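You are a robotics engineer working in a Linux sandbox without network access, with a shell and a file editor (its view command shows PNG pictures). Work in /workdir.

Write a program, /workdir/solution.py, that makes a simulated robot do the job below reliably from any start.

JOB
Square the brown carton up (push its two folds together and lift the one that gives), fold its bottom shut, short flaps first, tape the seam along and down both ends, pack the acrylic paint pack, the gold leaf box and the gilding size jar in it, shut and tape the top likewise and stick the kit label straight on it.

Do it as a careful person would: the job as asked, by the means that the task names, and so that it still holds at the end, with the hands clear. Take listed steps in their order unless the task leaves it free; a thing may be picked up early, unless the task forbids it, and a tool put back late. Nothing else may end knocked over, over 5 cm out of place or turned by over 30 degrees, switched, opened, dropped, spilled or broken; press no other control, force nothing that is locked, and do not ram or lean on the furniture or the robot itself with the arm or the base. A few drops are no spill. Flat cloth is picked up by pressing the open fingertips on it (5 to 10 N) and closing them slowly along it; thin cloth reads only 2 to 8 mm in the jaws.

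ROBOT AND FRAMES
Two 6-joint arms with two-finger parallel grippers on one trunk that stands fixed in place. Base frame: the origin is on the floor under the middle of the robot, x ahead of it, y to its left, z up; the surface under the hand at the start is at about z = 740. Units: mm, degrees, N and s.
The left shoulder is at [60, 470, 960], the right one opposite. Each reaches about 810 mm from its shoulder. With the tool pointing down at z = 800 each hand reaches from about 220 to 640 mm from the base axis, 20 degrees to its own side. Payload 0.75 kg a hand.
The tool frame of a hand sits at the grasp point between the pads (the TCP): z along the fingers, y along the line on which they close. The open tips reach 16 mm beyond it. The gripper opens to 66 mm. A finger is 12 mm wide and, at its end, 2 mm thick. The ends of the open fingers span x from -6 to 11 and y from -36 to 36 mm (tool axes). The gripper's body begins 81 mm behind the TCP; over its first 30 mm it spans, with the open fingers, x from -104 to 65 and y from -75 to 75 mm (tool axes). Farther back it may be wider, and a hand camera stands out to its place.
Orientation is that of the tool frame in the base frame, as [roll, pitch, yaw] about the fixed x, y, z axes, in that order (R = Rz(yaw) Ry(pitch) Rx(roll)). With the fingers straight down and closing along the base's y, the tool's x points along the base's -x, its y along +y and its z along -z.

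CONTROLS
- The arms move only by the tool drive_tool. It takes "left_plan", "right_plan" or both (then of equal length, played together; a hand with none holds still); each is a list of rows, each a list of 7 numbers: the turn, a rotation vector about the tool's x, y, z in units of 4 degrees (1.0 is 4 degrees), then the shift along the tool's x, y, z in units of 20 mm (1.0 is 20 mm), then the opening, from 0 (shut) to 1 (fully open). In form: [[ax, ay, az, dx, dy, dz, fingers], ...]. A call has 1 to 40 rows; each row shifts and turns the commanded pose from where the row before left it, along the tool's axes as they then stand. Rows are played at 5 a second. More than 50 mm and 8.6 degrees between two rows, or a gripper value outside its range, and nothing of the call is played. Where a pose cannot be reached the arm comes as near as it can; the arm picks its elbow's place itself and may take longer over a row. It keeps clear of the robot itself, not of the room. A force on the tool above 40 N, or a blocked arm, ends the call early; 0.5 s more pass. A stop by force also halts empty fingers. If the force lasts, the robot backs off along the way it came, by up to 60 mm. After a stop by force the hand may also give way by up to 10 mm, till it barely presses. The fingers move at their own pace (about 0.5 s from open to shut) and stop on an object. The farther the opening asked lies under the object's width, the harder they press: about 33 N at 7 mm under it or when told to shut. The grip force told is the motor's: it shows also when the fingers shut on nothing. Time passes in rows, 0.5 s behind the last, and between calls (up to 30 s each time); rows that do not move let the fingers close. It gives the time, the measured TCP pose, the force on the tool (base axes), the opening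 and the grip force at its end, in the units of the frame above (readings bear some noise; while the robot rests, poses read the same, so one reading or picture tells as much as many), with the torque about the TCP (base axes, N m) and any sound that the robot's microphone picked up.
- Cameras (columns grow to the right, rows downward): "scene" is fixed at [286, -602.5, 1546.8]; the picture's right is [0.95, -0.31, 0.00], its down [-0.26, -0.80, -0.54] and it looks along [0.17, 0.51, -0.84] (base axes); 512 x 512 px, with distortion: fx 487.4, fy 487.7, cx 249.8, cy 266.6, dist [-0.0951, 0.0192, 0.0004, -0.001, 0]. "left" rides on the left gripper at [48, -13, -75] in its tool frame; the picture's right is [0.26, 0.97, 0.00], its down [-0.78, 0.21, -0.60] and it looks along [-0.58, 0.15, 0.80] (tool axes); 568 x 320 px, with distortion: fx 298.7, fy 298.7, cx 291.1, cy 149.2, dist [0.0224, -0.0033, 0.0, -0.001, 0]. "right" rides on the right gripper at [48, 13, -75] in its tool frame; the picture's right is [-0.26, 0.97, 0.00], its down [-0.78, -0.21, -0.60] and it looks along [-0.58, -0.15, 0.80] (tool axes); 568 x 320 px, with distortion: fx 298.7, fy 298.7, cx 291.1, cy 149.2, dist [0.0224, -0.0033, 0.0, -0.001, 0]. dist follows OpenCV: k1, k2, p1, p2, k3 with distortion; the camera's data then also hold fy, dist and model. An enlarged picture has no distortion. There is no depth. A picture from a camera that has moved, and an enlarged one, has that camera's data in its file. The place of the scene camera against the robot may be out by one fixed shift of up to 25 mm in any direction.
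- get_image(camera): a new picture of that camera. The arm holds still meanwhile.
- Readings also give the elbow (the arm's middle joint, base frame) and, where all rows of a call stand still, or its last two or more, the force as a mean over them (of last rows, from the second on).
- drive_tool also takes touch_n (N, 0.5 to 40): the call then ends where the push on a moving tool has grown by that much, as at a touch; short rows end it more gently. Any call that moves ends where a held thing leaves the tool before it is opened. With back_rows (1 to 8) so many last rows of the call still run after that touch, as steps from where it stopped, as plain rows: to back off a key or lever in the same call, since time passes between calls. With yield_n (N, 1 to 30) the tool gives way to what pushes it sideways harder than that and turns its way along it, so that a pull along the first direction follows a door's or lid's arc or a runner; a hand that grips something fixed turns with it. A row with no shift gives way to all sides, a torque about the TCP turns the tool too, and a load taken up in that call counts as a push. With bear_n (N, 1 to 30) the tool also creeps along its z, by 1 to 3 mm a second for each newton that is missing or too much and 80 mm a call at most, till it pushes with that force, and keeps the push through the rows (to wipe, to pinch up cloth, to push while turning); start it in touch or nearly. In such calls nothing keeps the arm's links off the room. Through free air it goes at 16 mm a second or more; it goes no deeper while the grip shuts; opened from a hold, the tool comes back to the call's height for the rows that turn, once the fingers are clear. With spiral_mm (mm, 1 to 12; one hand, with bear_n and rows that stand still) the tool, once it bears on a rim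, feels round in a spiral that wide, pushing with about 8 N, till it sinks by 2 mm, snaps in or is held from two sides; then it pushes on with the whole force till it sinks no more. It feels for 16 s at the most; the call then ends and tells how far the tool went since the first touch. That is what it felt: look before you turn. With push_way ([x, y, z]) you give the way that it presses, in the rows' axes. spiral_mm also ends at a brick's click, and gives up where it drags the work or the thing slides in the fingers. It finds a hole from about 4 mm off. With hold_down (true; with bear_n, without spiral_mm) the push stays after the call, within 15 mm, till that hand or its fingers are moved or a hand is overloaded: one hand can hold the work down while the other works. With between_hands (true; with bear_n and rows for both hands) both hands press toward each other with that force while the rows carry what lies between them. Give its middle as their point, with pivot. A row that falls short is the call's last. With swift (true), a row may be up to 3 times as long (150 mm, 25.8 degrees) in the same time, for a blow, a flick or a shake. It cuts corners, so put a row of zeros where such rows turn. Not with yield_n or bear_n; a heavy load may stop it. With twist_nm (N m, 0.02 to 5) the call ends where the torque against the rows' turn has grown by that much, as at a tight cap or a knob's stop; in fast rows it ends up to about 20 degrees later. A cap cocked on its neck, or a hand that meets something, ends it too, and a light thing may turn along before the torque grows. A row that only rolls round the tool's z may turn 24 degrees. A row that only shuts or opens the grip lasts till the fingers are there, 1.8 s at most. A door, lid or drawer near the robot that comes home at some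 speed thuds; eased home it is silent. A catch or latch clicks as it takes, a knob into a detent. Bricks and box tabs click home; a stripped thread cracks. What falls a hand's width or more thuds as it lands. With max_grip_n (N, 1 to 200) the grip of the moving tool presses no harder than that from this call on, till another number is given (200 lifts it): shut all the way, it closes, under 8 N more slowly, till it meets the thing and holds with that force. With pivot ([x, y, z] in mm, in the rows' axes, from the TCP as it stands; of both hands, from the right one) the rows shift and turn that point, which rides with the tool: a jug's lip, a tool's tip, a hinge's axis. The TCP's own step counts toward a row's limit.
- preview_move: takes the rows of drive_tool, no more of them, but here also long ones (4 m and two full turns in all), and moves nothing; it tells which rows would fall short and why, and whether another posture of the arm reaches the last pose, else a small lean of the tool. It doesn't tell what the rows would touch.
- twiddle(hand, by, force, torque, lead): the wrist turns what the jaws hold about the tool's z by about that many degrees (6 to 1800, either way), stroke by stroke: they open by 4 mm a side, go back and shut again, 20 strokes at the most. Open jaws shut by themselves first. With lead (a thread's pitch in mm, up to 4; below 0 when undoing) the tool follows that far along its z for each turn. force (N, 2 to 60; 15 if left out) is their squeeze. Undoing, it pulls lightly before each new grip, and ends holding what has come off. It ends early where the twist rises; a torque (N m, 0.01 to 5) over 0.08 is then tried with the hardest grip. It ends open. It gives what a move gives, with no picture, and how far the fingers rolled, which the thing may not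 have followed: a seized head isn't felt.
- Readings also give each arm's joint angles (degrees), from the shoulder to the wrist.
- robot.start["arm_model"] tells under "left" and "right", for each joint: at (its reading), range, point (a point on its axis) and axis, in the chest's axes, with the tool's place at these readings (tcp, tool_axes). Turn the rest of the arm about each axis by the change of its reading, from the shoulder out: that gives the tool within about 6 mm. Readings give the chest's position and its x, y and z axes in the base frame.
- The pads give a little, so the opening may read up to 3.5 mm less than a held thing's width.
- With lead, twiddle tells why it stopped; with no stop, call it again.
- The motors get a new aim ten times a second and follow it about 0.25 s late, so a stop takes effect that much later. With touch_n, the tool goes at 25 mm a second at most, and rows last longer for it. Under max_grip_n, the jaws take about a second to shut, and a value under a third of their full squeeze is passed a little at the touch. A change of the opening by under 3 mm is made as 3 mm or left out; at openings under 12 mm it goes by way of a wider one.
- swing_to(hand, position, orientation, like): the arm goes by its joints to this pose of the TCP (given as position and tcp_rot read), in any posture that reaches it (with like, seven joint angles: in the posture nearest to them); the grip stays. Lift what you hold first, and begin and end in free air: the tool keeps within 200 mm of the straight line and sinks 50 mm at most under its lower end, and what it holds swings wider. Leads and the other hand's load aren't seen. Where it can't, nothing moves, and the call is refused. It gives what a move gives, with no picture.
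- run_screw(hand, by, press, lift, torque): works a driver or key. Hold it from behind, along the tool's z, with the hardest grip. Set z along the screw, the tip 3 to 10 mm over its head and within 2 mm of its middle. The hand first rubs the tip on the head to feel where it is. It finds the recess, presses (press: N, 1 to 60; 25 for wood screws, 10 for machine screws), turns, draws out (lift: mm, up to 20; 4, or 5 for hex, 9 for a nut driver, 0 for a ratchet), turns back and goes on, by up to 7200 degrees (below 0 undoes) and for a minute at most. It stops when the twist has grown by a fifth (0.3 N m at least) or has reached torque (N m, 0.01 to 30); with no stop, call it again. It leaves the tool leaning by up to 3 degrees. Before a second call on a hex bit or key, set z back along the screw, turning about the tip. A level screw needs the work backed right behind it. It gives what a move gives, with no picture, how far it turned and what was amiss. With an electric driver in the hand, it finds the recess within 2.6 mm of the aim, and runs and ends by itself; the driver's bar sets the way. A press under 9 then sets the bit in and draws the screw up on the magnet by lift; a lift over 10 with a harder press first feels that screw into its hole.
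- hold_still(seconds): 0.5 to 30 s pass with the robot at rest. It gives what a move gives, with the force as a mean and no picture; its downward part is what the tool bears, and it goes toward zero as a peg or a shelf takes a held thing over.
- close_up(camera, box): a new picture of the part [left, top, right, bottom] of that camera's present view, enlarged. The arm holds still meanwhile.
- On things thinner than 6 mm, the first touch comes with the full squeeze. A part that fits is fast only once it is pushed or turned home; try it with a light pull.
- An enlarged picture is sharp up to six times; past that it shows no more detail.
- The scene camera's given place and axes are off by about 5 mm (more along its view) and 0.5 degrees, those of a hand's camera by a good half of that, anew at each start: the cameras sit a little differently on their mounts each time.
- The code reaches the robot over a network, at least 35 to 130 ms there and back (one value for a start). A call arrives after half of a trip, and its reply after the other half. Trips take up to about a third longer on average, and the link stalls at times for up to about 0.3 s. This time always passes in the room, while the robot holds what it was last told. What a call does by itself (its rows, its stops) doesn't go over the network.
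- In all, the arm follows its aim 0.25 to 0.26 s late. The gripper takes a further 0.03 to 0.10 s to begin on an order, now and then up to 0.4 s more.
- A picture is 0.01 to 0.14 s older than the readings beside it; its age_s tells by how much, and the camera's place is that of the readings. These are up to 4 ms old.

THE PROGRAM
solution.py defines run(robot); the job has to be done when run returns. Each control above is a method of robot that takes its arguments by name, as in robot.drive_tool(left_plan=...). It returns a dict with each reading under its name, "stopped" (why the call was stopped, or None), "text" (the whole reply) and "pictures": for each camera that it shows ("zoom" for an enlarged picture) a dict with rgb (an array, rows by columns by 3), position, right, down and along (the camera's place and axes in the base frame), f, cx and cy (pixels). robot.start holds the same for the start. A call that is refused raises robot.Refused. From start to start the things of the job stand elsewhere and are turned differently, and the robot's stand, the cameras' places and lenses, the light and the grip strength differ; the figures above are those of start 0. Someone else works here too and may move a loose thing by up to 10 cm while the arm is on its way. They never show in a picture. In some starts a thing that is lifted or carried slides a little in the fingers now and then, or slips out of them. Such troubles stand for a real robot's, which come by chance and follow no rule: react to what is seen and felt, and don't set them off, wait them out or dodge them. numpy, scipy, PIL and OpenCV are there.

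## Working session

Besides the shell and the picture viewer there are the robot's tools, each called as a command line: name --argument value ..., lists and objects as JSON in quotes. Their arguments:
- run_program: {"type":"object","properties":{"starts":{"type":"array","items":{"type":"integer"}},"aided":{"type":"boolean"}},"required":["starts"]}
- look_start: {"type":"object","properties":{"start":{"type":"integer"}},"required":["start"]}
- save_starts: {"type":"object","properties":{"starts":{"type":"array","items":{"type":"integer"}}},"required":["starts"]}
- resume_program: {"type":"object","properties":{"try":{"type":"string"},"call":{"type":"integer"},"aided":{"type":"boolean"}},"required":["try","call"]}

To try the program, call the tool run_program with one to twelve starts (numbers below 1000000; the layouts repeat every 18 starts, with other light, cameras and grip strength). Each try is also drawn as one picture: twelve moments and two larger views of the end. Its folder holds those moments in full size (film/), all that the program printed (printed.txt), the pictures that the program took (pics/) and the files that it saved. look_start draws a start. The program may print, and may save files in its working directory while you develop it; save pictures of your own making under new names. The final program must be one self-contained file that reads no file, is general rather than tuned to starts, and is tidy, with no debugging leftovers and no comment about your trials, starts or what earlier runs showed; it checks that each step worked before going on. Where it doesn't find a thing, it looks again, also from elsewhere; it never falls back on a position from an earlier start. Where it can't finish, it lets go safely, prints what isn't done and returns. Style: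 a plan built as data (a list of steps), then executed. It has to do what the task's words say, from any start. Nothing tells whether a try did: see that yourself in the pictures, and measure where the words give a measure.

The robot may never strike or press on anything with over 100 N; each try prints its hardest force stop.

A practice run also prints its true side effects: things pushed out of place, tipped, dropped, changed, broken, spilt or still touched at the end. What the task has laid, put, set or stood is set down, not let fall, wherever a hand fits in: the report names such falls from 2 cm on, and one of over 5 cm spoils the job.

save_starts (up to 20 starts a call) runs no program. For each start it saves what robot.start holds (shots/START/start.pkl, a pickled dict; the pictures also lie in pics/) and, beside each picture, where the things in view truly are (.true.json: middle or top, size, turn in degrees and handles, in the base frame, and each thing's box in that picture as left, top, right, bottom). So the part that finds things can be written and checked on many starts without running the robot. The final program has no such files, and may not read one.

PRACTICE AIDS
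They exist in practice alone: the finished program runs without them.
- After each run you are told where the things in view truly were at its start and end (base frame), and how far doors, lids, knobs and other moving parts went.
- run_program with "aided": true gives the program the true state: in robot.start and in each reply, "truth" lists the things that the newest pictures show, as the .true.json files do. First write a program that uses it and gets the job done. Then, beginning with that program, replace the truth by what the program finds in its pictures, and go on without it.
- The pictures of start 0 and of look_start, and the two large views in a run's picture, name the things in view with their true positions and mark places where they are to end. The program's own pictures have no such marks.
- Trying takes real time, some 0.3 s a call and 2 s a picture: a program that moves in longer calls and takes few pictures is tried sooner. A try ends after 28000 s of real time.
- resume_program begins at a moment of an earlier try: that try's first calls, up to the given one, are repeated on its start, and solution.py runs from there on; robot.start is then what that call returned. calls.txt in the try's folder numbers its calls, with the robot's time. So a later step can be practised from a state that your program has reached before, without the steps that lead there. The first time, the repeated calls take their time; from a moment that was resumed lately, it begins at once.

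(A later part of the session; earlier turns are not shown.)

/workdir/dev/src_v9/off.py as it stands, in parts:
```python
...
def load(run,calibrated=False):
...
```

```bash
cd /workdir; sed -n 395,992p src/s5_steps.py
```

```text
    return [(x, y, toward) for toward in (90, 102) for x in (nearest, nearest + 25)
            for y in (-100, -60, -140, -20, -180)]


def sealing_places(scene):
    nearest = max(370, scene.near_edge + 62)
    return [(x, y, toward) for toward in (124, 122, 126, 120, 128) for x in (nearest, nearest + 15)
            for y in (-145, -130, -160)]


def packing_places(scene):
    nearest = max(335, scene.near_edge + 55)
    return [(x, y, toward) for x in (nearest, nearest + 20) for y in (-20, 10, -50, 40) for toward in (90, 102)]


def tip_move(job, carton, places):
    return best_of(lift_move(job, carton, carton.tipped().moved_to(*p)) for p in places)


def set_carton(job, standing, places, work):
    """Set the carton down at one of the places, standing or lying as asked. If that takes a quarter
    turn, its top goes away from the robot."""
    carton = job.scene.carton
    turned = carton if carton.stands == standing else carton.tipped()
    relocate(job, lift_move, [turned.moved_to(*p) for p in places(job.scene)], work, "turn the carton")


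def standing_move(job, carton):
    return tip_move(job, carton, packing_places(job.scene)[:6])


# ---------------------------------------------------------------------------- squaring up

OVERBEND = 132.0
PRISING = ((82, 29), (88, 34), (76, 39))    # the finger's slope and its squeeze, try by try
GAPING = 15.0       # angle between the walls from which the jaws fit round the raised fold
# Angles between the walls as the carton is opened, each with its share of the squeeze.
OPENING = {"squeeze": ((FLAT, .15), (FLAT, .5), (FLAT, 1)),
           "lift": ((5, 1), (10, 1), (18, .75), (30, .48)),
           "open": ((42, .27), (54, .15), (66, .11), (66, .11)),
           "ease": ((54, .08), (42, .04), (30, 0), (22, 0))}
STRADDLE = 30.0     # how far from the fold a fingertip presses on the top wall


def backing_legs(carton, stages, roll):
    """A fingertip on the table backs the left fold, with a push for each angle between the walls."""
    base = carton.base

    def key(angle=carton.shear, push=0, press=5, off=0, up=0, **how):
        dip = 54 - max(0, angle - 40) * .17
        return Key(base @ shift(0, LENGTH / 2 + 1 + off, 1.5 + up) @ aim(-80, dip, roll), 0,
                   -push * base[:3, 1] - press * Z, **how)

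    last = list(stages.values())[-1][-1][0]
    return {"near": [key(press=0, off=20, up=60), key(press=0, off=16, up=13)],
            "down": [key(press=0, off=6, rows=4), key(off=6, rows=2)],
            "touch": [key(rows=4)],
            **{name: [key(*stage, rows=2) for stage in own] for name, own in stages.items()},
            "leave": [key(last, press=0, off=off, up=up, rows=2) for off, up in ((8, 0), (20, 40), (20, 90))]
            if last < 45 else
            [key(last, press=0), key(last, press=0, off=60, up=60), key(40, press=0, off=130, up=170)]}


def prising_legs(carton, stages, dip, roll):
    """A fingertip feels for the table and lifts the right fold. The finger stands so steeply that its
    back meets the upper layer of card and cannot ride over it."""
    base = carton.base

    def key(angle=carton.shear, push=0, press=0, off=0, up=0, **how):
        low = np.interp(angle, (11, 30), (-2.2, 2))
        spot = shift(0, -LENGTH / 2 - 2 - off - WIDTH * cos(angle), low + WIDTH * sin(angle) + up)
        return Key(base @ spot @ aim(80, np.interp(angle, (11, 45), (dip, 54)), roll), 0,
                   push * base[:3, 1] - press * Z, **how)

    last = stages["ease"][-1][0]
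    return {"near": [key(FLAT, off=20, up=60), key(FLAT, off=20, up=12)],
            "down": [key(FLAT, off=18, up=-3, rows=4), key(FLAT, press=3, off=18, up=-3, rows=2)],
            "touch": [key(off=-1, rows=8)],
            **{name: [key(*stage, rows=3) for stage in own] for name, own in stages.items()},
            "leave": [key(last, off=16, rows=3), key(last, off=30, up=40), key(last, off=30, up=90)]}


def straddling_legs(carton, rise, dip, roll):
    """The open jaws straddle the raised fold, push it upright and press it over."""
    base = carton.base

    def key(angle, push=0, press=0, wider=0, out=0, rows=3):
        slope = np.interp(angle, (70, OVERBEND), (dip, max(dip, 64)))
        wedge = max(angle, slope)
        width = min(JAWS, (STRADDLE * sin(wedge) + CARD * (1 + cos(wedge))) / cos(wedge - slope))
        spot = shift(0, STRADDLE - LENGTH / 2 - WIDTH * cos(angle) - width / 2 * sin(slope),
                     2 * CARD + WIDTH * sin(angle) - width / 2 * cos(slope))
        return Key(base @ spot @ aim(82, slope, roll) @ back(out), min(1, (width + wider) / JAWS),
                   push * base[:3, 1] - press * Z, rows=rows)

    first = carton.shear
    return {"near": [key(first, wider=20, out=out, rows=1) for out in (70, 40)],
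            "down": [key(first, wider=20), key(first, wider=20, rows=1)],
            "touch": [key(first)],
            "lift": [key(angle, push, 2) for angle, push in rise],
            "hold": [key(88, 3, 22)],
            "bend": [key(angle, 0, press) for angle, press in ((100, 20), (110, 15), (120, 9), (OVERBEND, 4))],
            "leave": [key(angle, rows=2) for angle in range(124, 85, -9)]
            + [key(88, wider=12, out=15), key(88, wider=12, out=70)]}


def shearing_move(job, carton, widest, stages, ways):
    """The left hand backs the carton while the right one shears it in the best of the ways."""
    room = work_room(job.scene)
    cartons = tuple(Carton.lying(carton.base, angle) for angle in np.linspace(carton.shear, widest, 6))
    move = Move((), cartons).heeding(room)
    if move.spare <= 0:
        return move
    backs = (backing_legs(carton, stages, roll) for roll in (80, -100))
    return move._replace(tracks=(best_track(job.left, backs, room), best_track(job.right, ways, room)))


def opening_move(job, carton):
    dip, squeeze = PRISING[job.retries % len(PRISING)]
    stages = {name: [(max(angle, carton.shear), share * squeeze) for angle, share in own]
              for name, own in OPENING.items()}
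    return shearing_move(job, carton, 66, stages, (prising_legs(carton, stages, dip, roll) for roll in (-80, 100)))


def square_move(job, carton):
    rise = [(angle, 3) for angle in np.linspace(carton.shear, 88, 7)[1:]]
    return shearing_move(job, carton, OVERBEND, {"lift": rise},
                         (straddling_legs(carton, rise, dip, roll) for dip in (54, 64) for roll in (-90, 90)))


def erecting_move(job, carton):
    """All that it still takes to open the carton, square it and stand it up, to rate the place."""
    move = opening_move(job, carton) if carton.shear < GAPING else Move(())
    if move.spare > 0:
        squaring = square_move(job, Carton.lying(carton.base, max(carton.shear, 22)))
        move = Move(move.tracks + squaring.tracks, squaring.cartons, squaring.limit)
    if move.spare > 0:
        stood = tip_move(job, Carton.lying(carton.base, 90), sealing_places(job.scene)[:2])
        move = move._replace(limit=min(move.limit, stood.spare))
    return move


def lay_carton_ready(job):
    """Both hands slide the flat carton into place. Till both can get at it, one of them fetches it."""
    scene, nearest = job.scene, max(335, job.scene.near_edge + 75)

    def misplacement(base):
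        x, y, _ = origin(base)
        return math.hypot(x - 385, y + 125, 4 * heading(base)) + 5 * max(0, nearest - x)

    for count in range(3):
        if count >= job.retries - 1 and drag_move(job, scene.carton, scene.carton).spare > FAIR:
            break
        carry(job, job.reach(scene.carton, lambda: fetch_move(job, scene.carton, misplacement), "fetch the carton"))
        job.eyes.find(scene.carton)
    bases = [shift(nearest + x, y, TABLE) @ rot_z(turn) for x, y, turn in
             itertools.product((0, 20, 40, 60), range(-260, -19, 10), range(-24, 25, 12))]
    relocate(job, drag_move, [Carton.lying(base, FLAT) for base in sorted(bases, key=misplacement)],
             erecting_move, "square the carton")


def open_carton(job):
    """Push the two folds together and lift the right one, which gives."""
    carton, rig = job.scene.carton, job.rig

    def span():
        return np.linalg.norm(origin(job.left.pose) - origin(job.right.pose))

    if carton.shear >= GAPING:
        return
    left, right = job.reach(carton, lambda: opening_move(job, carton), "open the carton").tracks
    job.play("down", left, right)
    right = right.shifted(-job.right.miss * Z)
    job.play("touch", left, right)
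    across = carton.base[:3, 1]
    left, right = (track.shifted(-(track.arm.miss @ across) * across) for track in (left, right))
    job.play("squeeze", left, right)
    require(all(arm.miss @ unit(arm.push) > -10 for arm in rig.arms), "a finger has slipped off its fold")
    flat = span()
    job.play("lift", left, right)
    if span() > flat - 6:
        for name in ("lift", "squeeze"):
            rig.play(left[name].reversed(), right[name].reversed())
        raise Trouble("the fold does not give")
    job.play("open", left, right)
    job.scene.carton = Carton.lying(carton.base, 25)
    rig.wait(2)
    job.play("ease", left, right)
    job.play("leave", left, right)


def square_carton(job):
    """The walls spring back, so they are bent well past square."""
    carton = job.scene.carton
    left, right = job.reach(carton, lambda: square_move(job, carton), "square the carton").tracks
    for name in ("down", "touch", "lift"):
        job.play(name, left, right)
    job.scene.carton = Carton.lying(carton.base, 90)
    job.play("hold", right)
    job.play("leave", left)
    job.play("bend", right)
    job.rig.wait(8)
    job.play("leave", right)


# ---------------------------------------------------------------------------- flaps

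SHORT_REST = 76.0
HARDEST = 200       # squeeze


def short_flap_move(job, carton):
    """Each hand pushes its short flap in and well past flat, so that it stays nearly flat."""
    way = ((15, 60, 0), (30, 60, 1), (45, 60, 2), (60, 58, 2), (75, 55, 3),
           (90, 52, 3), (105, 48, 4), (120, 44, 4), (130, 42, 5))

    def legs(end, dip):
        first = min(carton.flaps[0, LEFT if end > 0 else RIGHT], 0)

        def key(angle, radius, force=0, out=0, up=0, rows=1):
            flap = carton.pose @ shift(end * LENGTH / 2, 15, SHORT_HINGE) @ rot_y(-end * angle)
            done = np.clip((angle - 30) / 80, 0, 1)
            pose = carton.pose @ rot_x(-5 * done) @ aim(90 + 90 * end, dip + (64 - dip) * done, 90 * end)
            pose[:3, 3] = place(flap, (end * (5.5 + out), 0, radius)) + up * Z
            return Key(pose, 0, -end * force * flap[:3, 0], rows=rows)

        return {"near": [key(first, 60, out=25 - first, up=40), key(first, 60, out=22)],
                "fold": [key(*point, rows=3) for point in ((first, 60), (first / 2, 60), *way)],
                "leave": [key(angle, radius, out=3, rows=2) for angle, radius, _ in way[:3:-1]]
                + [key(45, 60, out=70)]}

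    room = work_room(job.scene)
    return Move(tuple(best_track(arm, (legs(arm.side, dip) for dip in (40, 50, 58)), room)
                      for arm in job.rig.arms))


def fold_short_flaps(job):
    carton = job.scene.carton
    move = job.reach(carton, lambda: short_flap_move(job, carton), "fold the short flaps")
    job.play("fold", *move.tracks)
    job.scene.carton = carton.with_flaps((LEFT, RIGHT), SHORT_REST)
    job.rig.wait(20)
    job.play("leave", *move.tracks)


def top_of(carton):
    return carton.pose @ shift(z=LONG_HINGE)


# How steeply a hand takes a flap, and which way up. A steep hand on the near flap would bar the far one.
FLAP_STYLES = list(itertools.product((28, 45, 60), (180, 0)))
NEAR_STYLES = list(itertools.product((28, 20, 33), (0, 180)))


def flap_grip(pose, side, angle, pitch, roll):
    """The hand on a long flap's side edge: on the near flap from the left (side 1) or on the far
    one from the right (side -1)."""
    return (pose @ shift(0, side * WIDTH / 2, LONG_HINGE) @ rot_x(side * angle)
            @ shift(side * 84, side * CARD / 2, 52) @ aim(90 + 90 * side, pitch, roll))


def long_flap_legs(carton, side, last, pitch, roll, from_above):
    first = carton.flaps[0, NEAR if side > 0 else FAR]

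    def key(angle, grip, out=0, up=0, **how):
        return Key(shift(z=up) @ flap_grip(carton.pose, side, angle, pitch, roll) @ back(out), grip, **how)

    return {"near": [key(first, .5, *((0, off - 5) if from_above else (off, 0))) for off in (55, 40)],
            "in": [key(first, .5, pace=10)],
            "shut": [key(first, 0), key(first, 0, rows=5)],
            "fold": [key(angle, 0) for angle in np.linspace(first, last, 18)[1:]],
            "leave": [key(last, .22, rows=3), key(last, .22, 55)]}


def closing_move(job, carton):
    """Tracks to hold the short flaps, fold the near and the far flap and cover both."""
    top, room = top_of(carton), work_room(job.scene)

    def holding(up, press=0, dip=90, **how):
        return Key(top @ shift(0, -25, up) @ aim(-90, dip), 1, -press * Z, **how)

    def covering(across, up, press=0, grip=1, rows=4):
        """Pressing draws the fingertips back, which would tip the carton."""
        return Key(top @ shift(62 - press / 3.5, across, up) @ aim(168, 48), grip, -press * Z, rows=rows)

    above = holding(100, dip=72)
    hold = {"near": [above, holding(35)], "press": [holding(-9, 2, pace=8)],
            "leave": [holding(35, pace=15), above]}
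    cover = {"near": [covering(10, 100), covering(10, 75, rows=1)],
             "catch": [covering(10, 52), covering(10, 38, 1), covering(8, 27, 2, .94)],
             "press": [covering(6, 12, 5, .84), covering(3, 6, 14, .76), covering(0, 9, 32, .76, 5)]}
    near, far = (first_fair(Track(arm, long_flap_legs(carton, arm.side, last, *style, from_above), room)
                            for style in styles for from_above in (False, True))
                 for arm, last, styles in ((job.left, 76, NEAR_STYLES), (job.right, 66, FLAP_STYLES)))
    return Move((Track(job.right, hold, room), near, far, Track(job.left, cover, room)))


def check_pinch(*arms):
    require(all(1 < arm.width < 6 for arm in arms), "the jaws have missed a flap")


def fold_long_flaps(job):
    """The left hand stays on the flaps, which would spring open without it."""
    scene = job.scene

    def fold(track, wall, angle):
        job.play("in", track)
        job.play("shut", track, max_grip_n=HARDEST)
        check_pinch(track.arm)
        job.play("fold", track)
        scene.carton = scene.carton.with_flaps([wall], angle)

    def plan():
        """Long flaps that lean in already keep the short ones down."""
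        tracks = closing_move(job, scene.carton).tracks
        return Move(tracks[1:] if scene.carton.flaps[0, [NEAR, FAR]].max() > 25 else tracks)

    def anew(index):
        """Folding shifts the carton, so each further track is planned after a glance."""
        job.eyes.update(scene.carton)
        track = feasible(closing_move(job, scene.carton).tracks[index], "fold the long flaps", AT_A_PINCH)
        job.approach(track)
        return track

    *holds, near, _, _ = job.reach(scene.carton, plan, "fold the long flaps").tracks
    job.holds_flaps = True
    for hold in holds:
        job.play("press", hold)
    fold(near, NEAR, 76)
    scene.carton = scene.carton.with_flaps((LEFT, RIGHT), 88)
    for hold in holds:
        job.play("leave", hold)
    far = anew(2)
    fold(far, FAR, 66)
    job.play("leave", near)
    scene.carton = scene.carton.with_flaps([NEAR], SPRUNG)
    cover = anew(3)
    job.play("catch", cover)
    job.play("leave", far)
    job.play("press", cover)
    scene.carton = scene.carton.with_flaps(range(4), 90)


def cover_flaps(job):
    """Set the left hand on flaps that are shut."""
    cover = feasible(closing_move(job, job.scene.carton).tracks[-1], "hold the flaps down")
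    job.approach(cover)
    job.play("catch", cover)
    job.play("press", cover)


SPREAD, SPREAD_REST = -70.0, -32.0


def spread_move(job, carton, walls):
    """The hands push two opposite flaps outward from within, one against the other."""
    angles = np.linspace(0, SPREAD, 8)

    def legs(side, wall, dip, roll):
        def key(angle, force=0, off=0, up=0, **how):
            flap = carton.with_flaps([wall], angle).boxes()[3 * wall + 1].pose
            pose = carton.pose @ aim(90 + 90 * side, dip, roll)
            pose[:3, 3] = place(flap, (0, CARD / 2 + 6 + off, 15)) + up * Z
            return Key(pose, 0, -force * flap[:3, 1], **how)

        clear = 14 + FLAP * sin(max(0, carton.flaps[0, wall]))
        return {"near": [key(0, off=clear, up=70), key(0, off=clear)],
                "spread": [key(angle, min(7, -angle / 7), rows=3) for angle in angles],
                "leave": [key(angle, off=3, rows=2) for angle in angles[:2:-1]]
                + [key(angles[3], off=12, up=70)]}

    room = work_room(job.scene)
    styles = ((62, 0), (62, 180)) if NEAR in walls else ((78, 90), (78, -90))
    return Move(tuple(best_track(arm, (legs(arm.side, wall, *style) for style in styles), room)
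                      for arm, wall in zip(job.rig.arms, walls)),
                tuple(carton.with_flaps(walls, angle) for angle in angles[::2])).heeding(room)


def spread_flaps(job, walls):
    carton = job.scene.carton
    move = job.reach(carton, lambda: spread_move(job, carton, walls), "spread the flaps")
    job.play("spread", *move.tracks)
    job.scene.carton = carton.with_flaps(walls, SPREAD_REST)
    job.rig.wait(5)
    job.play("leave", *move.tracks)


# ---------------------------------------------------------------------------- taping

# Angles between fingers and handle: for taping, and once the gun has sagged against the palm.
GUN_DIPS, SAGGED_DIP = (45.0, 50.0, 55.0), 33.0
TAB = 36.0      # how far down each end the roller goes


def gun_grip(dip):
    """The hand in the gun's frame. The pads' middle is on the handle's axis, or else the gun
    would swivel whenever it yields in the jaws."""
    return shift(-40, -18, 0) @ aim(0, dip, 180) @ shift(z=PADS)


def gun_grasp(arm, dip):
    sagged, gun = invert(gun_grip(SAGGED_DIP)), invert(gun_grip(dip))
    load = Load(np.vstack([place_balls(each, GUN_BALLS) for each in (sagged, gun)]),
                GUN_WEIGHT, place(gun, (5, -10, 0)), place(gun, ROLLER))
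    return Grasp(arm, gun_grip(dip), 21.8, .55, HARDEST, load)


def stroke_legs(carton, dip, bite):
    """The gun's nose is laid against the near wall, which undoes any sag. The roller then goes up
    the right end, along the seam and down the left end, and the gun tips forward to cut the tape.

    The gun yields in the jaws, so the roller is aimed `bite` deep into the ends; at the left end,
    the yielding takes it lower and nearer than it is aimed.
    """
    top, corner = top_of(carton) @ shift(z=CARD / 2), LENGTH / 2 + CARD
    side, grip, sag = corner + ROLLER_RADIUS, gun_grip(dip), 3.2 * (dip - SAGGED_DIP)

    def key(along, up, slant, push=0, press=0, across=0, aside=0, **how):
        gun = top @ shift(along, across, up) @ rot_y(-slant) @ rot_x(-90) @ shift(*-ROLLER)
        return Key(gun @ grip, 0, top[:3, :3] @ (push, -aside, -press), **how)

    def seating(off, up=-20, along=-80, **how):
        return key(along, up, -85, across=WIDTH / 2 + CARD + GUN_HEIGHT + ROLLER[2] + off, **how)

    def left_end(slant, push=5, away=-bite):
        blade = (rot_y(-slant) @ rot_x(-90))[0, :3] @ (BLADE - ROLLER)
        up = np.interp(slant, (-155, -120), (18, 10)) - TAB
        return key(corner + max(ROLLER_RADIUS, -blade) + away, up, slant, -push, across=-6, pace=3)

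    rising = bite + 5 - side
    return {
        "near": [seating(sag + 20, 30), seating(sag + 12)],
        "seat": [seating(0, aside=1, pace=6), seating(0, aside=1, rows=3)],
        "round": [seating(20), seating(20, along=-side - 35), key(-side - 35, -30, -85, across=40),
                  key(-side - 20, -TAB, -85)],
        "start": [key(-side, -TAB, -85, pace=6), key(rising, -TAB, -85, 8, rows=6),
                  key(rising, -6, -90, 8, pace=4)]
        + [key(along - corner, up, -90, push, press, rows=2) for along, up, push, press in (
            (0, 8, 3, 0), (1, 18, 2, 0), (3, 28, 1, 0), (16, 26, 0, 0), (25, 15, 0, 8))],
        "roll": [key(-50, ROLLER_RADIUS, -89, 1, 8, pace=6), key(0, ROLLER_RADIUS, -94, 0, 8, pace=8)],
        "finish": [key(30, ROLLER_RADIUS, -95, 2, 8, pace=8)]
        + [key(*point, pace=4) for point in (
            (corner - 4, ROLLER_RADIUS, -130, 2, 5), (corner + 8, 11, -136, 2, 4), (side + 6, 2, -142, 1, 2),
            (side + 4, -6, -146, 0, 2), (side - bite, -10, -155, -5, 2, -6))]
        + [left_end(slant) for slant in range(-155, -117, 3)],
        "leave": [left_end(-118, 0, 40)._replace(pace=8), key(side + 45, 20, -115)]}


def stroke_move(job, carton):
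    scene = job.scene

    def option(dip):
        grasp = gun_grasp(job.right, dip)
        load = replace(grasp.load, balls=place_balls(invert(grasp.pose), GUN_BALLS))
        return Move((Track(job.right, stroke_legs(carton, dip, 7 + 3 * (job.retries % 2)),
                           scene.room(scene.carton, scene.gun, *scene.items), load=load),), grasp=grasp), dip

    return best_of(map(option, GUN_DIPS), lambda pair: min(2 * pair[0].spare, AMPLE))


def steadying_track(job, carton):
    """The left hand holds the carton down, off to the side where the gun will pass."""
    def legs(toward, dip):
        def key(up, press=0, **how):
            return Key(top_of(carton) @ shift(60, -58, up) @ aim(toward, dip), 0, -press * Z, **how)

        return {"near": [key(40), key(30)], "press": [key(9), key(9, 26, rows=5)],
                "leave": [key(9, rows=3), key(40)]}

    return first_fair(Track(job.left, legs(*style), work_room(job.scene))
                      for style in ((122, 37), (130, 37), (138, 39), (140, 46)))


def sealing_move(job, carton):
    """All that it still takes to shut and tape the carton where it stands, to rate the place."""
    *folding, cover = closing_move(job, carton).tracks
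    tracks, shut = (cover,), carton
    if carton.flaps[0].min() < 70:
        tracks += (*folding, *short_flap_move(job, carton).tracks)
        shut = carton.at(shift(5, 15) @ carton.pose @ rot_z(-5))
    if Move(tracks).spare > 0:
        tracks += (steadying_track(job, shut), *stroke_move(job, shut)[0].tracks)
    return Move(tracks, (carton,)).heeding(work_room(job.scene))


def tape_shows(job, arm):
    """Whether tape shows along the arm's half of the seam and down its end of the carton."""
    top, end = top_of(job.scene.carton), arm.side * (LENGTH / 2 + CARD)
    stations = [(end, -12), (end, -30)] + [(arm.side * along, CARD / 2) for along in (10, 50, 90)]
    points = place(top, [(x, y + dy, z) for x, z in stations for y in (0, -52, 52)
                         for dy in (-5, 0, 5)]).reshape(-1, 3, 3, 3)
    found = np.zeros(len(stations), bool)
    for picture in job.eyes.inspect(arm, place(top, (end, 0, -15)), top[:3, :3] @ (arm.side, 0, .7)):
        warmth = picture.warmth(points).mean(-1)
        found |= warmth[:, 0] > np.fmax(warmth[:, 1], warmth[:, 2]) + .12
        if found.all():
            return True
    return False


def take_gun(job, most):
    """Pick up the gun with at most that angle between fingers and handle."""
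    gun = job.scene.gun

    def option(dip):
        grasp = gun_grasp(job.right, dip)
        handle = shift(*origin(grasp.pose))
        askew = (gun.pose @ handle @ rot_z(turn) @ invert(handle) for turn in (0, 6, -6, 12, -12))
        return Move((pick_track(grasp, askew, job.scene.room(gun), 100),), grasp=grasp)

    move = job.reach(gun, lambda: best_of(map(option, (most, 44, 41))), "take the tape gun", hands=1)
    job.pick_up(gun, move.grasp, move.tracks[0])


def tape_seam(job):
    scene, arm = job.scene, job.right
    if job.left.is_free:
        cover_flaps(job)
        job.eyes.update(scene.carton)
    move, dip = stroke_move(job, scene.carton)
    stroke, grip = feasible(move, "tape the seam").tracks[0], move.grasp.pose
    planned_for = scene.carton.pose

    def corrected(end):
        """The stroke, moved by as much as the gun has slid in the jaws and that end of the carton has
        shifted. A small slide is hard to measure and counts for less."""
        job.check_hold()
        job.eyes.update(scene.carton)
        roller = place(job.eyes.in_hand(scene.gun, arm, grip).thing.pose, ROLLER)
        slide = roller - place(arm.pose @ invert(grip), ROLLER)
        require(np.linalg.norm(slide) < 40, "the tape gun sits askew in the jaws")
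        spot, trust = end * LENGTH / 2 * X, np.clip(np.linalg.norm(slide) / 20, .5, 1)
        return stroke.shifted(place(scene.carton.pose, spot) - place(planned_for, spot) - trust * slide)

    take_gun(job, dip)
    job.approach(stroke)
    job.check_hold()
    job.play("seat", stroke)
    job.play("round", stroke)
    job.rig.settle(arm)
    start = corrected(-1)
    job.play("start", start)
    job.play("roll", start)
    if np.linalg.norm(arm.miss) > 20:
        job.rig.play(start["roll"].reversed())
        raise Trouble("the tape gun has caught on a flap")
    job.holds_flaps = False
    job.draw_back(job.left)
    steady = feasible(steadying_track(job, scene.carton), "hold the carton", AT_A_PINCH)
    job.approach(steady)
    job.play("press", steady)
    finish = corrected(1)
    job.play("finish", finish)
    job.play("leave", finish)
    job.put_back()
    job.play("leave", steady)


def return_gun(job):
    """A gun that has slipped out of the hand is taken back to its place."""
    if job.scene.gun.name in job.homes:
        take_gun(job, GUN_DIPS[-1])
        job.put_back()


def tow_to_sealing(job):
    """While spread flaps bar the carton's ends, it is drawn along by its long flaps."""
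    carton, mover = job.scene.carton, lift_move
    if carton.flaps[0, [LEFT, RIGHT]].min() < -12:
        carton, mover = carton.with_flaps((NEAR, FAR), -8), tow_move
    relocate(job, mover, [carton.moved_to(*p) for p in sealing_places(job.scene)], sealing_move,
             "shut and tape the carton")


# ---------------------------------------------------------------------------- the items

ITEM_GRIP, ITEM_BITE = 10.0, 14.0       # squeeze, and how far the fingertips reach down the sides
SNUG = 6.0      # how much nearer to other things than a hand an item may come


def item_grasps(arm, item, turns=(0,), tilts=(0, 14, -14, 26, -26)):
    """Ways to hold the item with the jaws across its width."""
    points = item.box(np.eye(4)).dots(28)
    room_along = (item.size[0] - item.size[1]) / 3
    for tilt, turn, along in itertools.product(tilts, turns, sorted({0, room_along, -room_along}, key=abs)):
        grip = shift(along, 0, item.size[2] - ITEM_BITE) @ aim(turn, 90 - tilt)
        held = place(invert(grip), points)
        yield Grasp(arm, grip, item.size[1] - 1, 1.0, ITEM_GRIP, Load(as_balls(held, -SNUG), 1.0, held.mean(0)))


def item_pick(item, grasp, room):
    """The best way to the item. A round one may be taken from any side; any one may be taken a
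    little askew, as it rocks into line with the jaws."""
    turns, held = (0, 180) if item.turns else range(0, 360, 30), shift(*origin(grasp.pose))
    poses = (item.pose @ rot_z(turn) @ held @ rot_x(lean) @ invert(held) for lean in (0, 8, -8) for turn in turns)
    return pick_track(grasp, poses, room)
```

```bash
cd /workdir; sed -n 1066,1300p src/s5_steps.py; ls runs/110_start127 | grep -v '^p[0-9]\|^ck\|confirm\|find' | tr '\n' ' '; for r in runs/110_*; do echo $r $(grep -h "label_skew" $r/log.txt | tail -1); done
```

```text
def pack_item(job, index):
    item, carton = job.scene.items[index], job.scene.carton
    if item.pose is None:
        job.eyes.discover([item])
        item.slot = None
    job.eyes.rest(job.right, origin(carton.pose))
    if stowing_move(job, carton, item).spare <= 0:
        set_aside(job, [item], [])
    item.settle_in(carton, move_item(job, item, lambda: stowing_move(job, carton, item), f"pack the {item.name}"))


def item_shows(job, item):
    """Whether the item's top, and not the carton's floor, shows in its slot."""
    top = job.scene.carton.pose @ item.slot @ shift(z=item.size[2])
    shares = np.linspace(-.25, .25, 13)
    points = place(top, [(x, y, 0) for x in shares * item.size[0] for y in shares * item.size[1]])
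    return any((picture.shares("card", points[None]) < .5).mean() > .08
               for picture in job.eyes.inspect(job.left, origin(top), Z))


# ---------------------------------------------------------------------------- the label

LABEL_BITE, LABEL_ACROSS = 14.0, 31.0


def peeling_legs(feeder, pinch):
    def key(ahead, up, grip=0, dip=22, **how):
        return Key(feeder @ shift(LABEL_EDGE + LABEL_BITE + ahead, 0, FEEDER_HEIGHT + up)
                   @ rot_y(dip) @ pinch, grip, **how)

    return {"near": [key(-60, 60, .45), key(-35, 8, .45)], "in": [key(0, 3, .45, pace=8)],
            "shut": [key(0, 5), key(0, 5, rows=5)],
            "peel": [key(6, 16, dip=34, pace=4), key(18, 40, dip=45, pace=4),
                     key(36, 78, dip=45, pace=4), key(36, 130, dip=45, pace=8)]}


def laying_legs(spot, pinch):
    """The label's far end touches first; the hand then comes down in an arc about that end."""
    free = LABEL_LENGTH - LABEL_BITE - 2

    def key(angle, grip=0, out=0, up=0, **how):
        tip = shift(LABEL_LENGTH / 2 - free * cos(angle) - out, 0, free * sin(angle) + up)
        return Key(spot @ tip @ rot_y(28) @ pinch, grip, **how)

    return {"near": [key(41, up=50), key(41, up=18)],
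            "lay": [key(41, pace=3)] + [key(angle, rows=2) for angle in range(35, 4, -5)],
            "leave": [key(5, .2, up=6, rows=4), key(5, .2, 22, 6, pace=3), key(5, .2, 60, 40)]}


def dabbing_legs(spot, dip):
    def dab(along):
        def key(up, press=0, **how):
            return Key(spot @ shift(along, 0, up) @ aim(180, dip), .6, -press * Z, **how)

        return [key(25), key(5, pace=8), key(5, 12, rows=4), key(5, rows=2), key(25), key(60)]

    first = dab(42)
    return {"near": [first[5], first[0]], "press": first[1:3],
            "dab": first[3:5] + [key for along in (14, -14, -42) for key in dab(along)[:5]]
            + dab(-42)[5:]}


def label_spot(carton):
    return top_of(carton) @ shift(0, LABEL_ACROSS, CARD / 2) @ rot_z(180)


def label_move(job, carton):
    scene, spot = job.scene, label_spot(carton)
    room, by_feeder = work_room(scene), Room(scene.boxes(carton, scene.feeder) + carton.boxes())
    sheet = np.array([(x, y, 0) for x in (0, 50, 100) for y in (-38, 38)], float)
    dab = best_track(job.right, (dabbing_legs(spot, dip) for dip in (58, 50, 68)), room)

    def option(pinch):
        return Move((Track(job.left, peeling_legs(scene.feeder.pose, pinch), by_feeder),
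                     Track(job.left, laying_legs(spot, pinch), room,
                           load=Load(as_balls(place(invert(pinch), sheet), 10))), dab), (carton,))

    return best_of(option(aim(skew, 0, roll)) for skew in (0, -15, 15, -30, -45, -60) for roll in (90, -90))


def make_room_for_label(job):
    scene = job.scene
    job.eyes.find(scene.feeder)
    if label_move(job, scene.carton).spare < 2:
        places = itertools.product((-170, -200, -130, -230), (0, -30, 30), (126, 115))
        relocate(job, lift_move, [scene.carton.moved_to(max(370, scene.near_edge + 100) + x, y, toward)
                                  for y, x, toward in places], label_move, "get at the label")


def label_skew(job):
    """By how many degrees the label on the carton is turned; None if there is none."""
    label = Thing("kit label", [LABEL], pose=label_spot(job.scene.carton))
    for picture in job.eyes.inspect(job.left, origin(label.pose), Z):
        result = fit([picture], lambda values: label.varied(values).boxes(), label.spread,
                     (30, 20, 12, 7, 4, 3), BACKDROP)
        if result.sure:
            return result.values[2]


def stick_label(job):
    require(not job.retries or label_skew(job) is None, "the label is on, but askew")
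    peel, lay, dab = job.reach(
        job.scene.feeder, lambda: label_move(job, job.scene.carton), "stick the label on", hands=1).tracks
    job.play("in", peel)
    job.play("shut", peel, max_grip_n=HARDEST)
    job.play("peel", peel)
    job.left.load = lay.load
    job.approach(lay)
    job.play("lay", lay)
    job.left.load = Load()
    job.approach(dab)
    job.play("press", dab)
    job.play("leave", lay)
    job.play("dab", dab)


def clear_hands(job):
    for arm in job.rig.arms:
        job.eyes.rest(arm, origin(job.scene.carton.pose))


calls.txt film film.png log.txt look_0232_update.jpg look_0245_update.jpg look_0295_update.jpg look_0297_inhand.jpg look_0307_update.jpg look_0309_inhand.jpg look_0331_tape_shows.jpg look_0333_tape_shows.jpg look_0541_item_shows.jpg look_0575_item_shows.jpg look_0612_item_shows.jpg look_0685_update.jpg look_0698_update.jpg look_0745_update.jpg look_0747_inhand.jpg look_0756_update.jpg look_0758_inhand.jpg look_0781_tape_shows.jpg look_0783_tape_shows.jpg look_0826_label_skew.jpg pics printed.txt solution.py start.pkl runs/110_start127 826 label_skew 0.16838844953923068 (4 calls)
runs/110_start129 855 label_skew -0.6261624382433126 (4 calls)
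runs/110_start130 780 label_skew -0.6530528738012223 (4 calls)
runs/110_start131 887 label_skew 1.8528186463695755 (4 calls)
runs/110_start133 736 label_skew 0.19904172478003718 (4 calls)
runs/110_start134 759 label_skew 1.469121657570572 (4 calls)
runs/110_start135 830 label_skew -0.985071554146632 (4 calls)
runs/110_start136 749 label_skew 1.3365344770005352 (4 calls)
runs/110_start137 879 label_skew 0.1385410430772637 (4 calls)
runs/110_start138 837 label_skew 0.28568200527412396 (4 calls)
runs/110_start143 784 label_skew 0.8023190001573312 (4 calls)
runs/110_start146 852 label_skew 0.6139311969798232 (4 calls)
```

View /workdir/runs/110_start135/film.png

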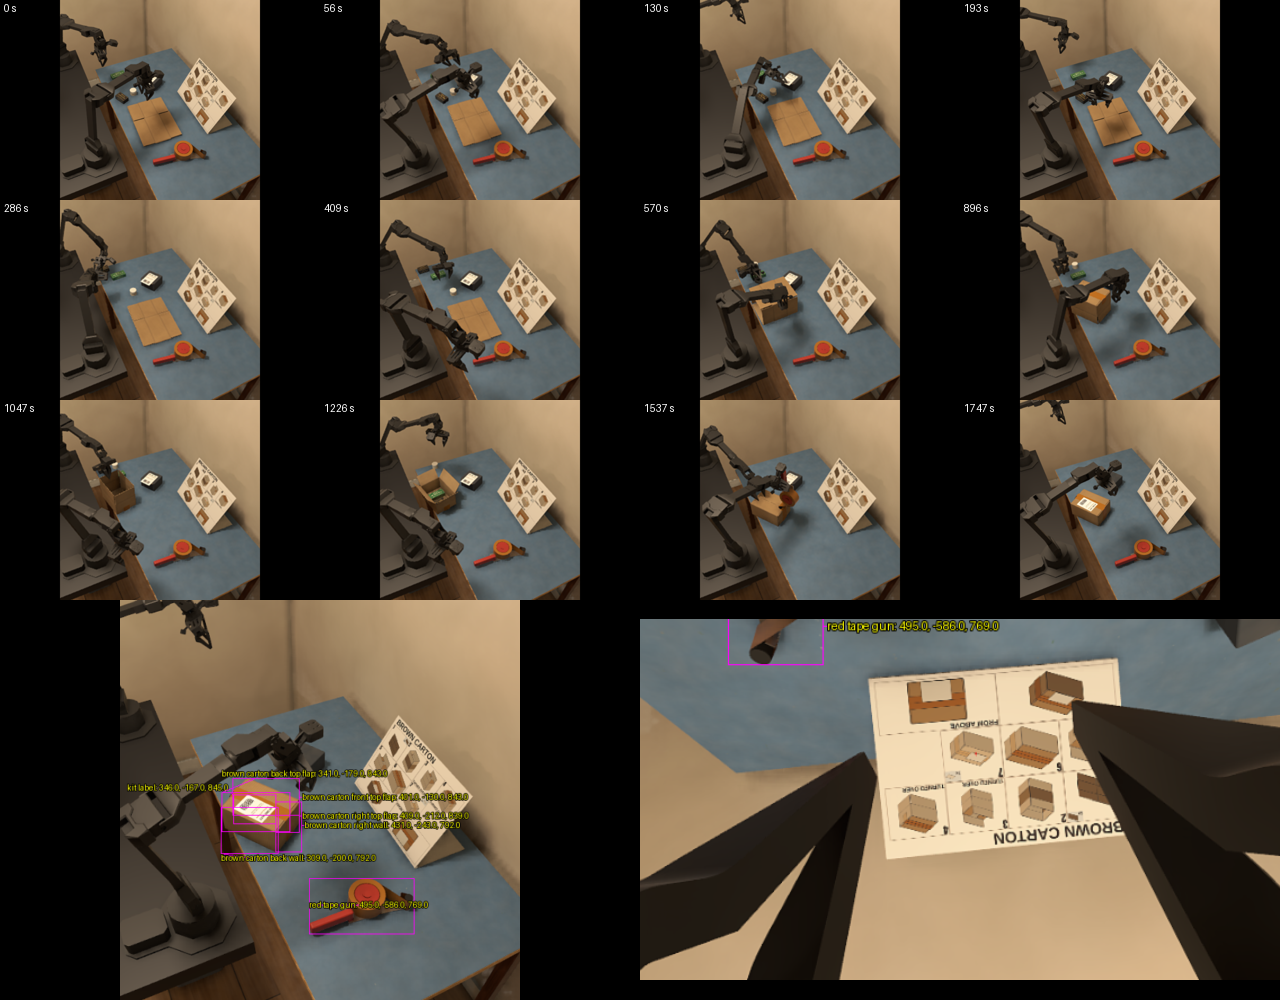

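```bash
cd /workdir; cat > /tmp/endpics.py <<'E'
import sys,glob,re,pickle,cv2,numpy as np
rows=[]
for run in sys.argv[1:]:
    log=open(f'/workdir/runs/{run}/log.txt').read()
    ev=[(int(a),int(n)) for a,k,n in re.findall(r'(\d+) (tape_shows|label_skew) \S+ \((\d+) calls\)',log)]
    row=[]
    for a,n in ev[-5:]:
        f=[f for f in sorted(glob.glob(f'/workdir/runs/{run}/p0*.pkl')) if a<=int(f[-8:-4])<=a+n][-1]
        im=pickle.load(open(f,'rb'))['shot']['rgb'][...,::-1]; im=cv2.resize(im[:260,70:500],(380,230),interpolation=cv2.INTER_AREA)
        cv2.putText(im,f'{run[9:]} {a}',(4,16),0,.55,(0,255,255),1); row.append(im)
    rows.append(np.hstack(row+[np.zeros_like(row[0])]*(5-len(row))))
cv2.imwrite('/workdir/v/a.jpg',np.vstack(rows),[1,88])
E
python /tmp/endpics.py 110_start127 110_start129 110_start131 110_start134 110_start137 110_start146
```

```text
(no output)
```

View /workdir/v/a.jpg

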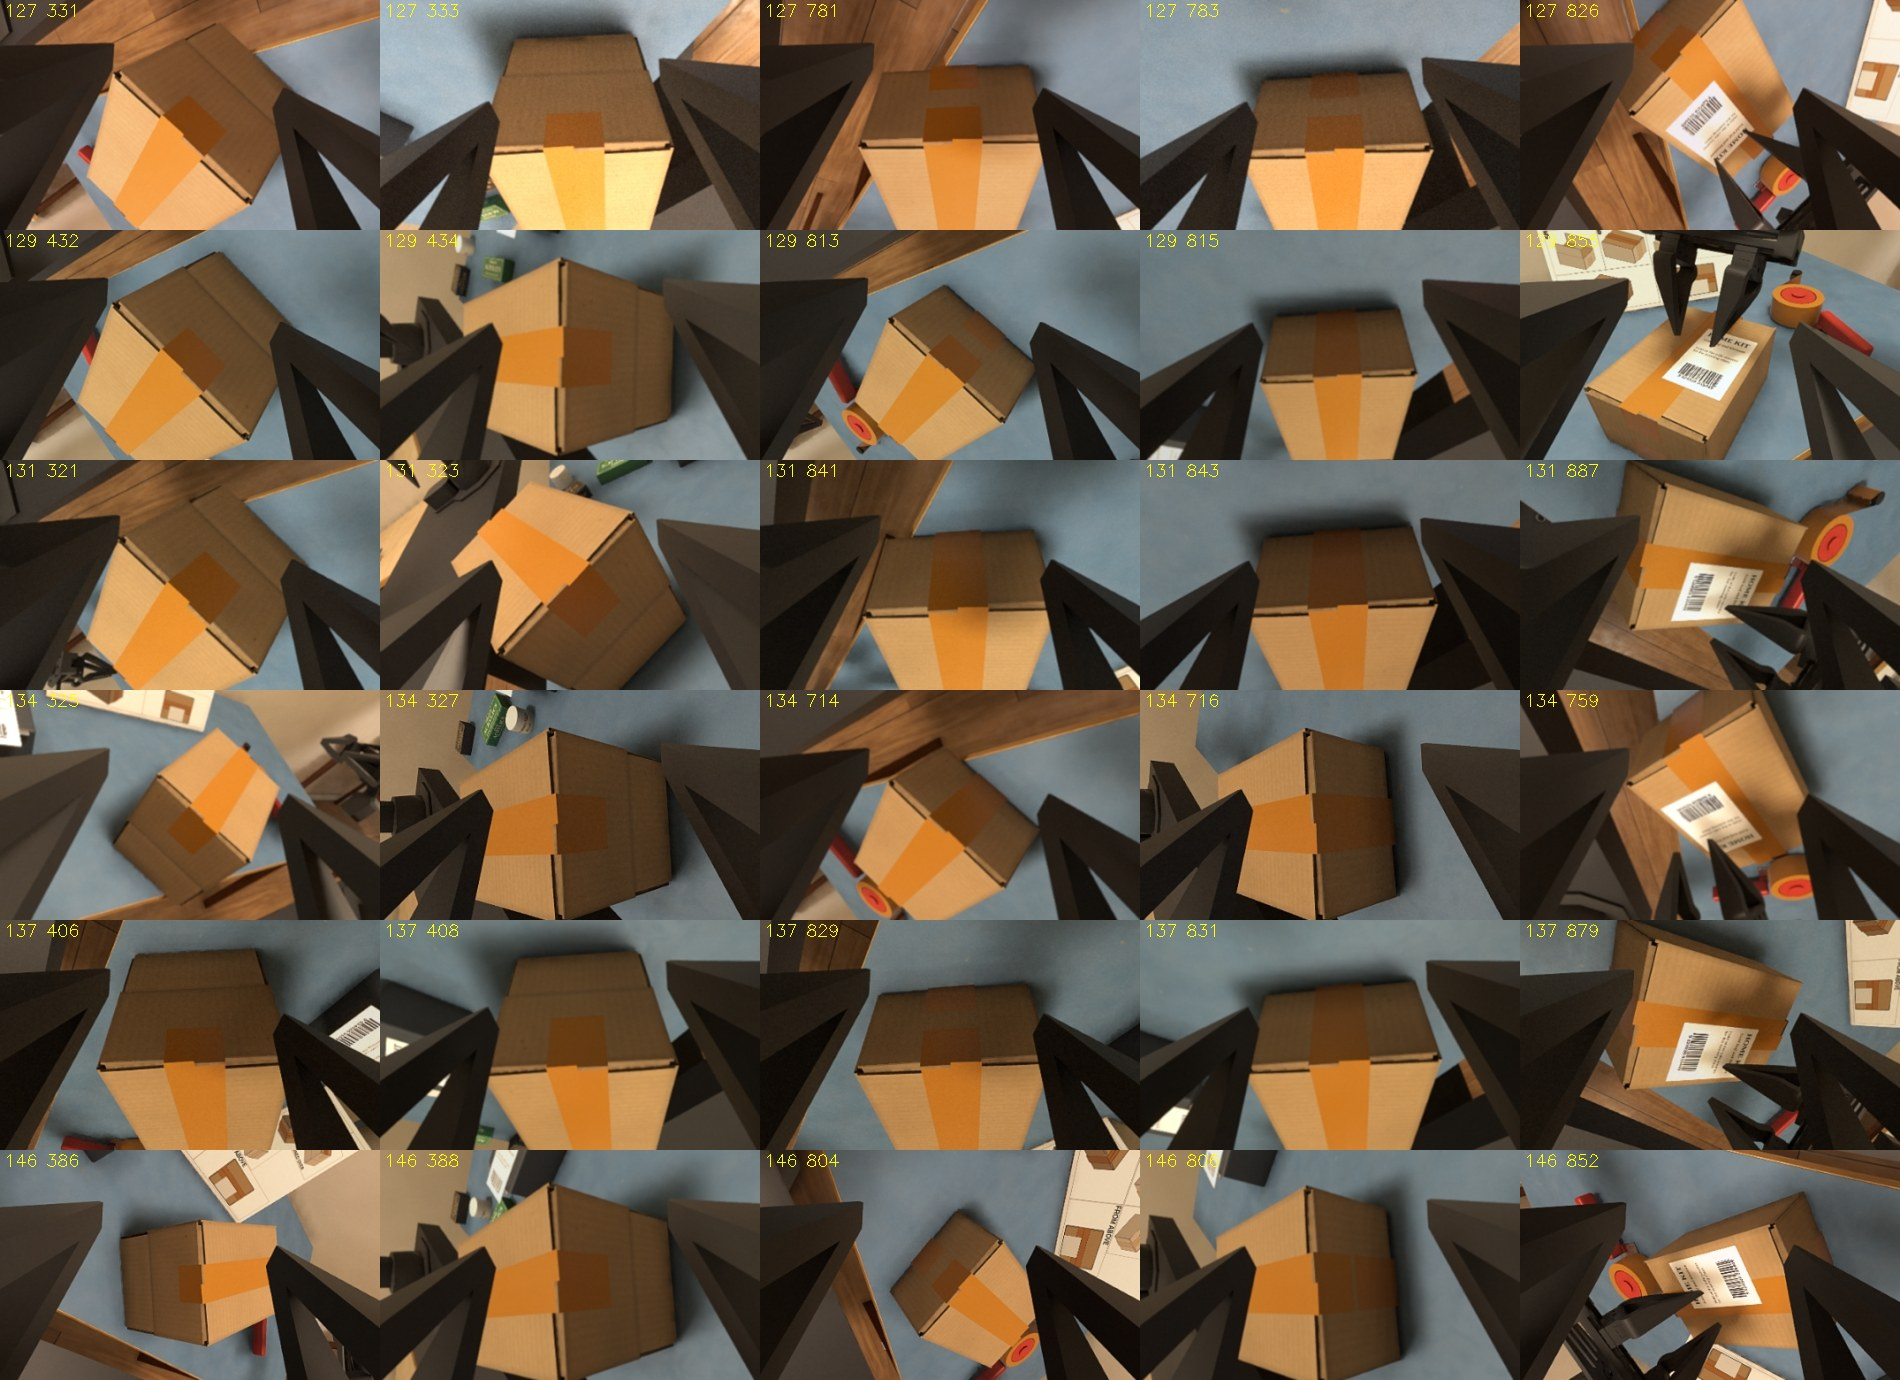

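```bash
cd /workdir/src; export OMP_NUM_THREADS=1 OPENBLAS_NUM_THREADS=1; cat > final.sh <<'E'
#!/bin/bash
cd /workdir/src; cat s1_geom.py s2_arm.py s3_world.py s4_1pic.py s4_2eyes.py s5_steps.py s6_main.py > ../solution.py
python - <<'P'
import ast,re,collections
src=open('/workdir/solution.py').read(); t=ast.parse(src)
words=collections.Counter(re.findall(r'[A-Za-z_]\w*',src))
names=set()
for n in ast.walk(t):
    if isinstance(n,(ast.FunctionDef,ast.ClassDef)): names.add(n.name)
    elif isinstance(n,ast.Name) and isinstance(n.ctx,ast.Store): names.add(n.id)
    elif isinstance(n,ast.alias): names.add(n.asname or n.name)
    elif isinstance(n,ast.arg): names.add(n.arg)
    elif isinstance(n,ast.Attribute) and isinstance(n.ctx,ast.Store): names.add(n.attr)
print('lines',src.count('\n'),'longest',max(map(len,src.splitlines())),'once:',sorted(n for n in names if words[n]==1))
P
E
chmod +x final.sh; ./final.sh; cat s1_geom.py | head -80
```

```text
lines 2955 longest 116 once: ['__getitem__']
"""Erect the brown carton, pack the kit, tape the carton shut and label it.

Lengths are in mm, angles in degrees, forces in N. Poses are 4x4 matrices in the base frame.
A hand's frame has the tool's axes and sits between the fingertips. PLAN, at the end of the
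file, lists the steps; run() works through it.
"""
import itertools
import math
from contextlib import suppress
from copy import copy
from dataclasses import dataclass, field, replace
from functools import cache, partial
from typing import Callable, NamedTuple

import cv2
import numpy as np
from scipy.sparse.csgraph import dijkstra
from scipy.spatial.transform import Rotation


class Trouble(Exception):
    """Something did not go as planned."""


class Refusal(Trouble):
    """The robot has refused a call."""


class NoWay(Trouble):
    """An arm cannot get to where it is wanted."""


def require(condition, complaint):
    if not condition:
        raise Trouble(complaint)


# ---------------------------------------------------------------------------- geometry

X, Y, Z = np.eye(3)
NOWHERE = np.zeros(3)


def vec(*values):
    return np.array(values, float)


def unit(v):
    return v / np.linalg.norm(v, axis=-1, keepdims=True)


def wrap(degrees, period=360):
    return (degrees + period / 2) % period - period / 2


def sin(degrees):
    return np.sin(np.radians(degrees))


def cos(degrees):
    return np.cos(np.radians(degrees))


def azimuth(v):
    return np.degrees(np.arctan2(v[1], v[0]))


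def shift(x=0.0, y=0.0, z=0.0):
    pose = np.eye(4)
    pose[:3, 3] = x, y, z
    return pose


def spin(axis, degrees):
    """Turn about a coordinate axis; an array of angles gives an array of poses."""
    i, j = (axis + 1) % 3, (axis + 2) % 3
    pose = np.zeros(np.shape(degrees) + (4, 4))
    pose[..., axis, axis] = pose[..., 3, 3] = 1
    pose[..., i, i] = pose[..., j, j] = cos(degrees)
    pose[..., j, i] = sin(degrees)
```

```bash
cd /workdir/src; export OMP_NUM_THREADS=1 OPENBLAS_NUM_THREADS=1; time python dry.py 13 2>&1 | tail -4; mkdir -p ../dev/src_v10; cp *.py *.sh ../dev/src_v10/
```

```text
13 ok 86s sim 821s arms -15 (tape the top/finishr) [(375, -150, -90)] ['lay the fla/square: 5 lim 5', 'ASIDE@lay the f', 'square the /square: 5 lim 5', 'ARMS tape the bot/finishr -15', 'ASIDE@stand it ', 'draw it ove/shut a: 5 lim 5', 'ARMS tape the top/finishr -15']
real	1m26.644s
user	1m26.007s
sys	0m0.143s
```

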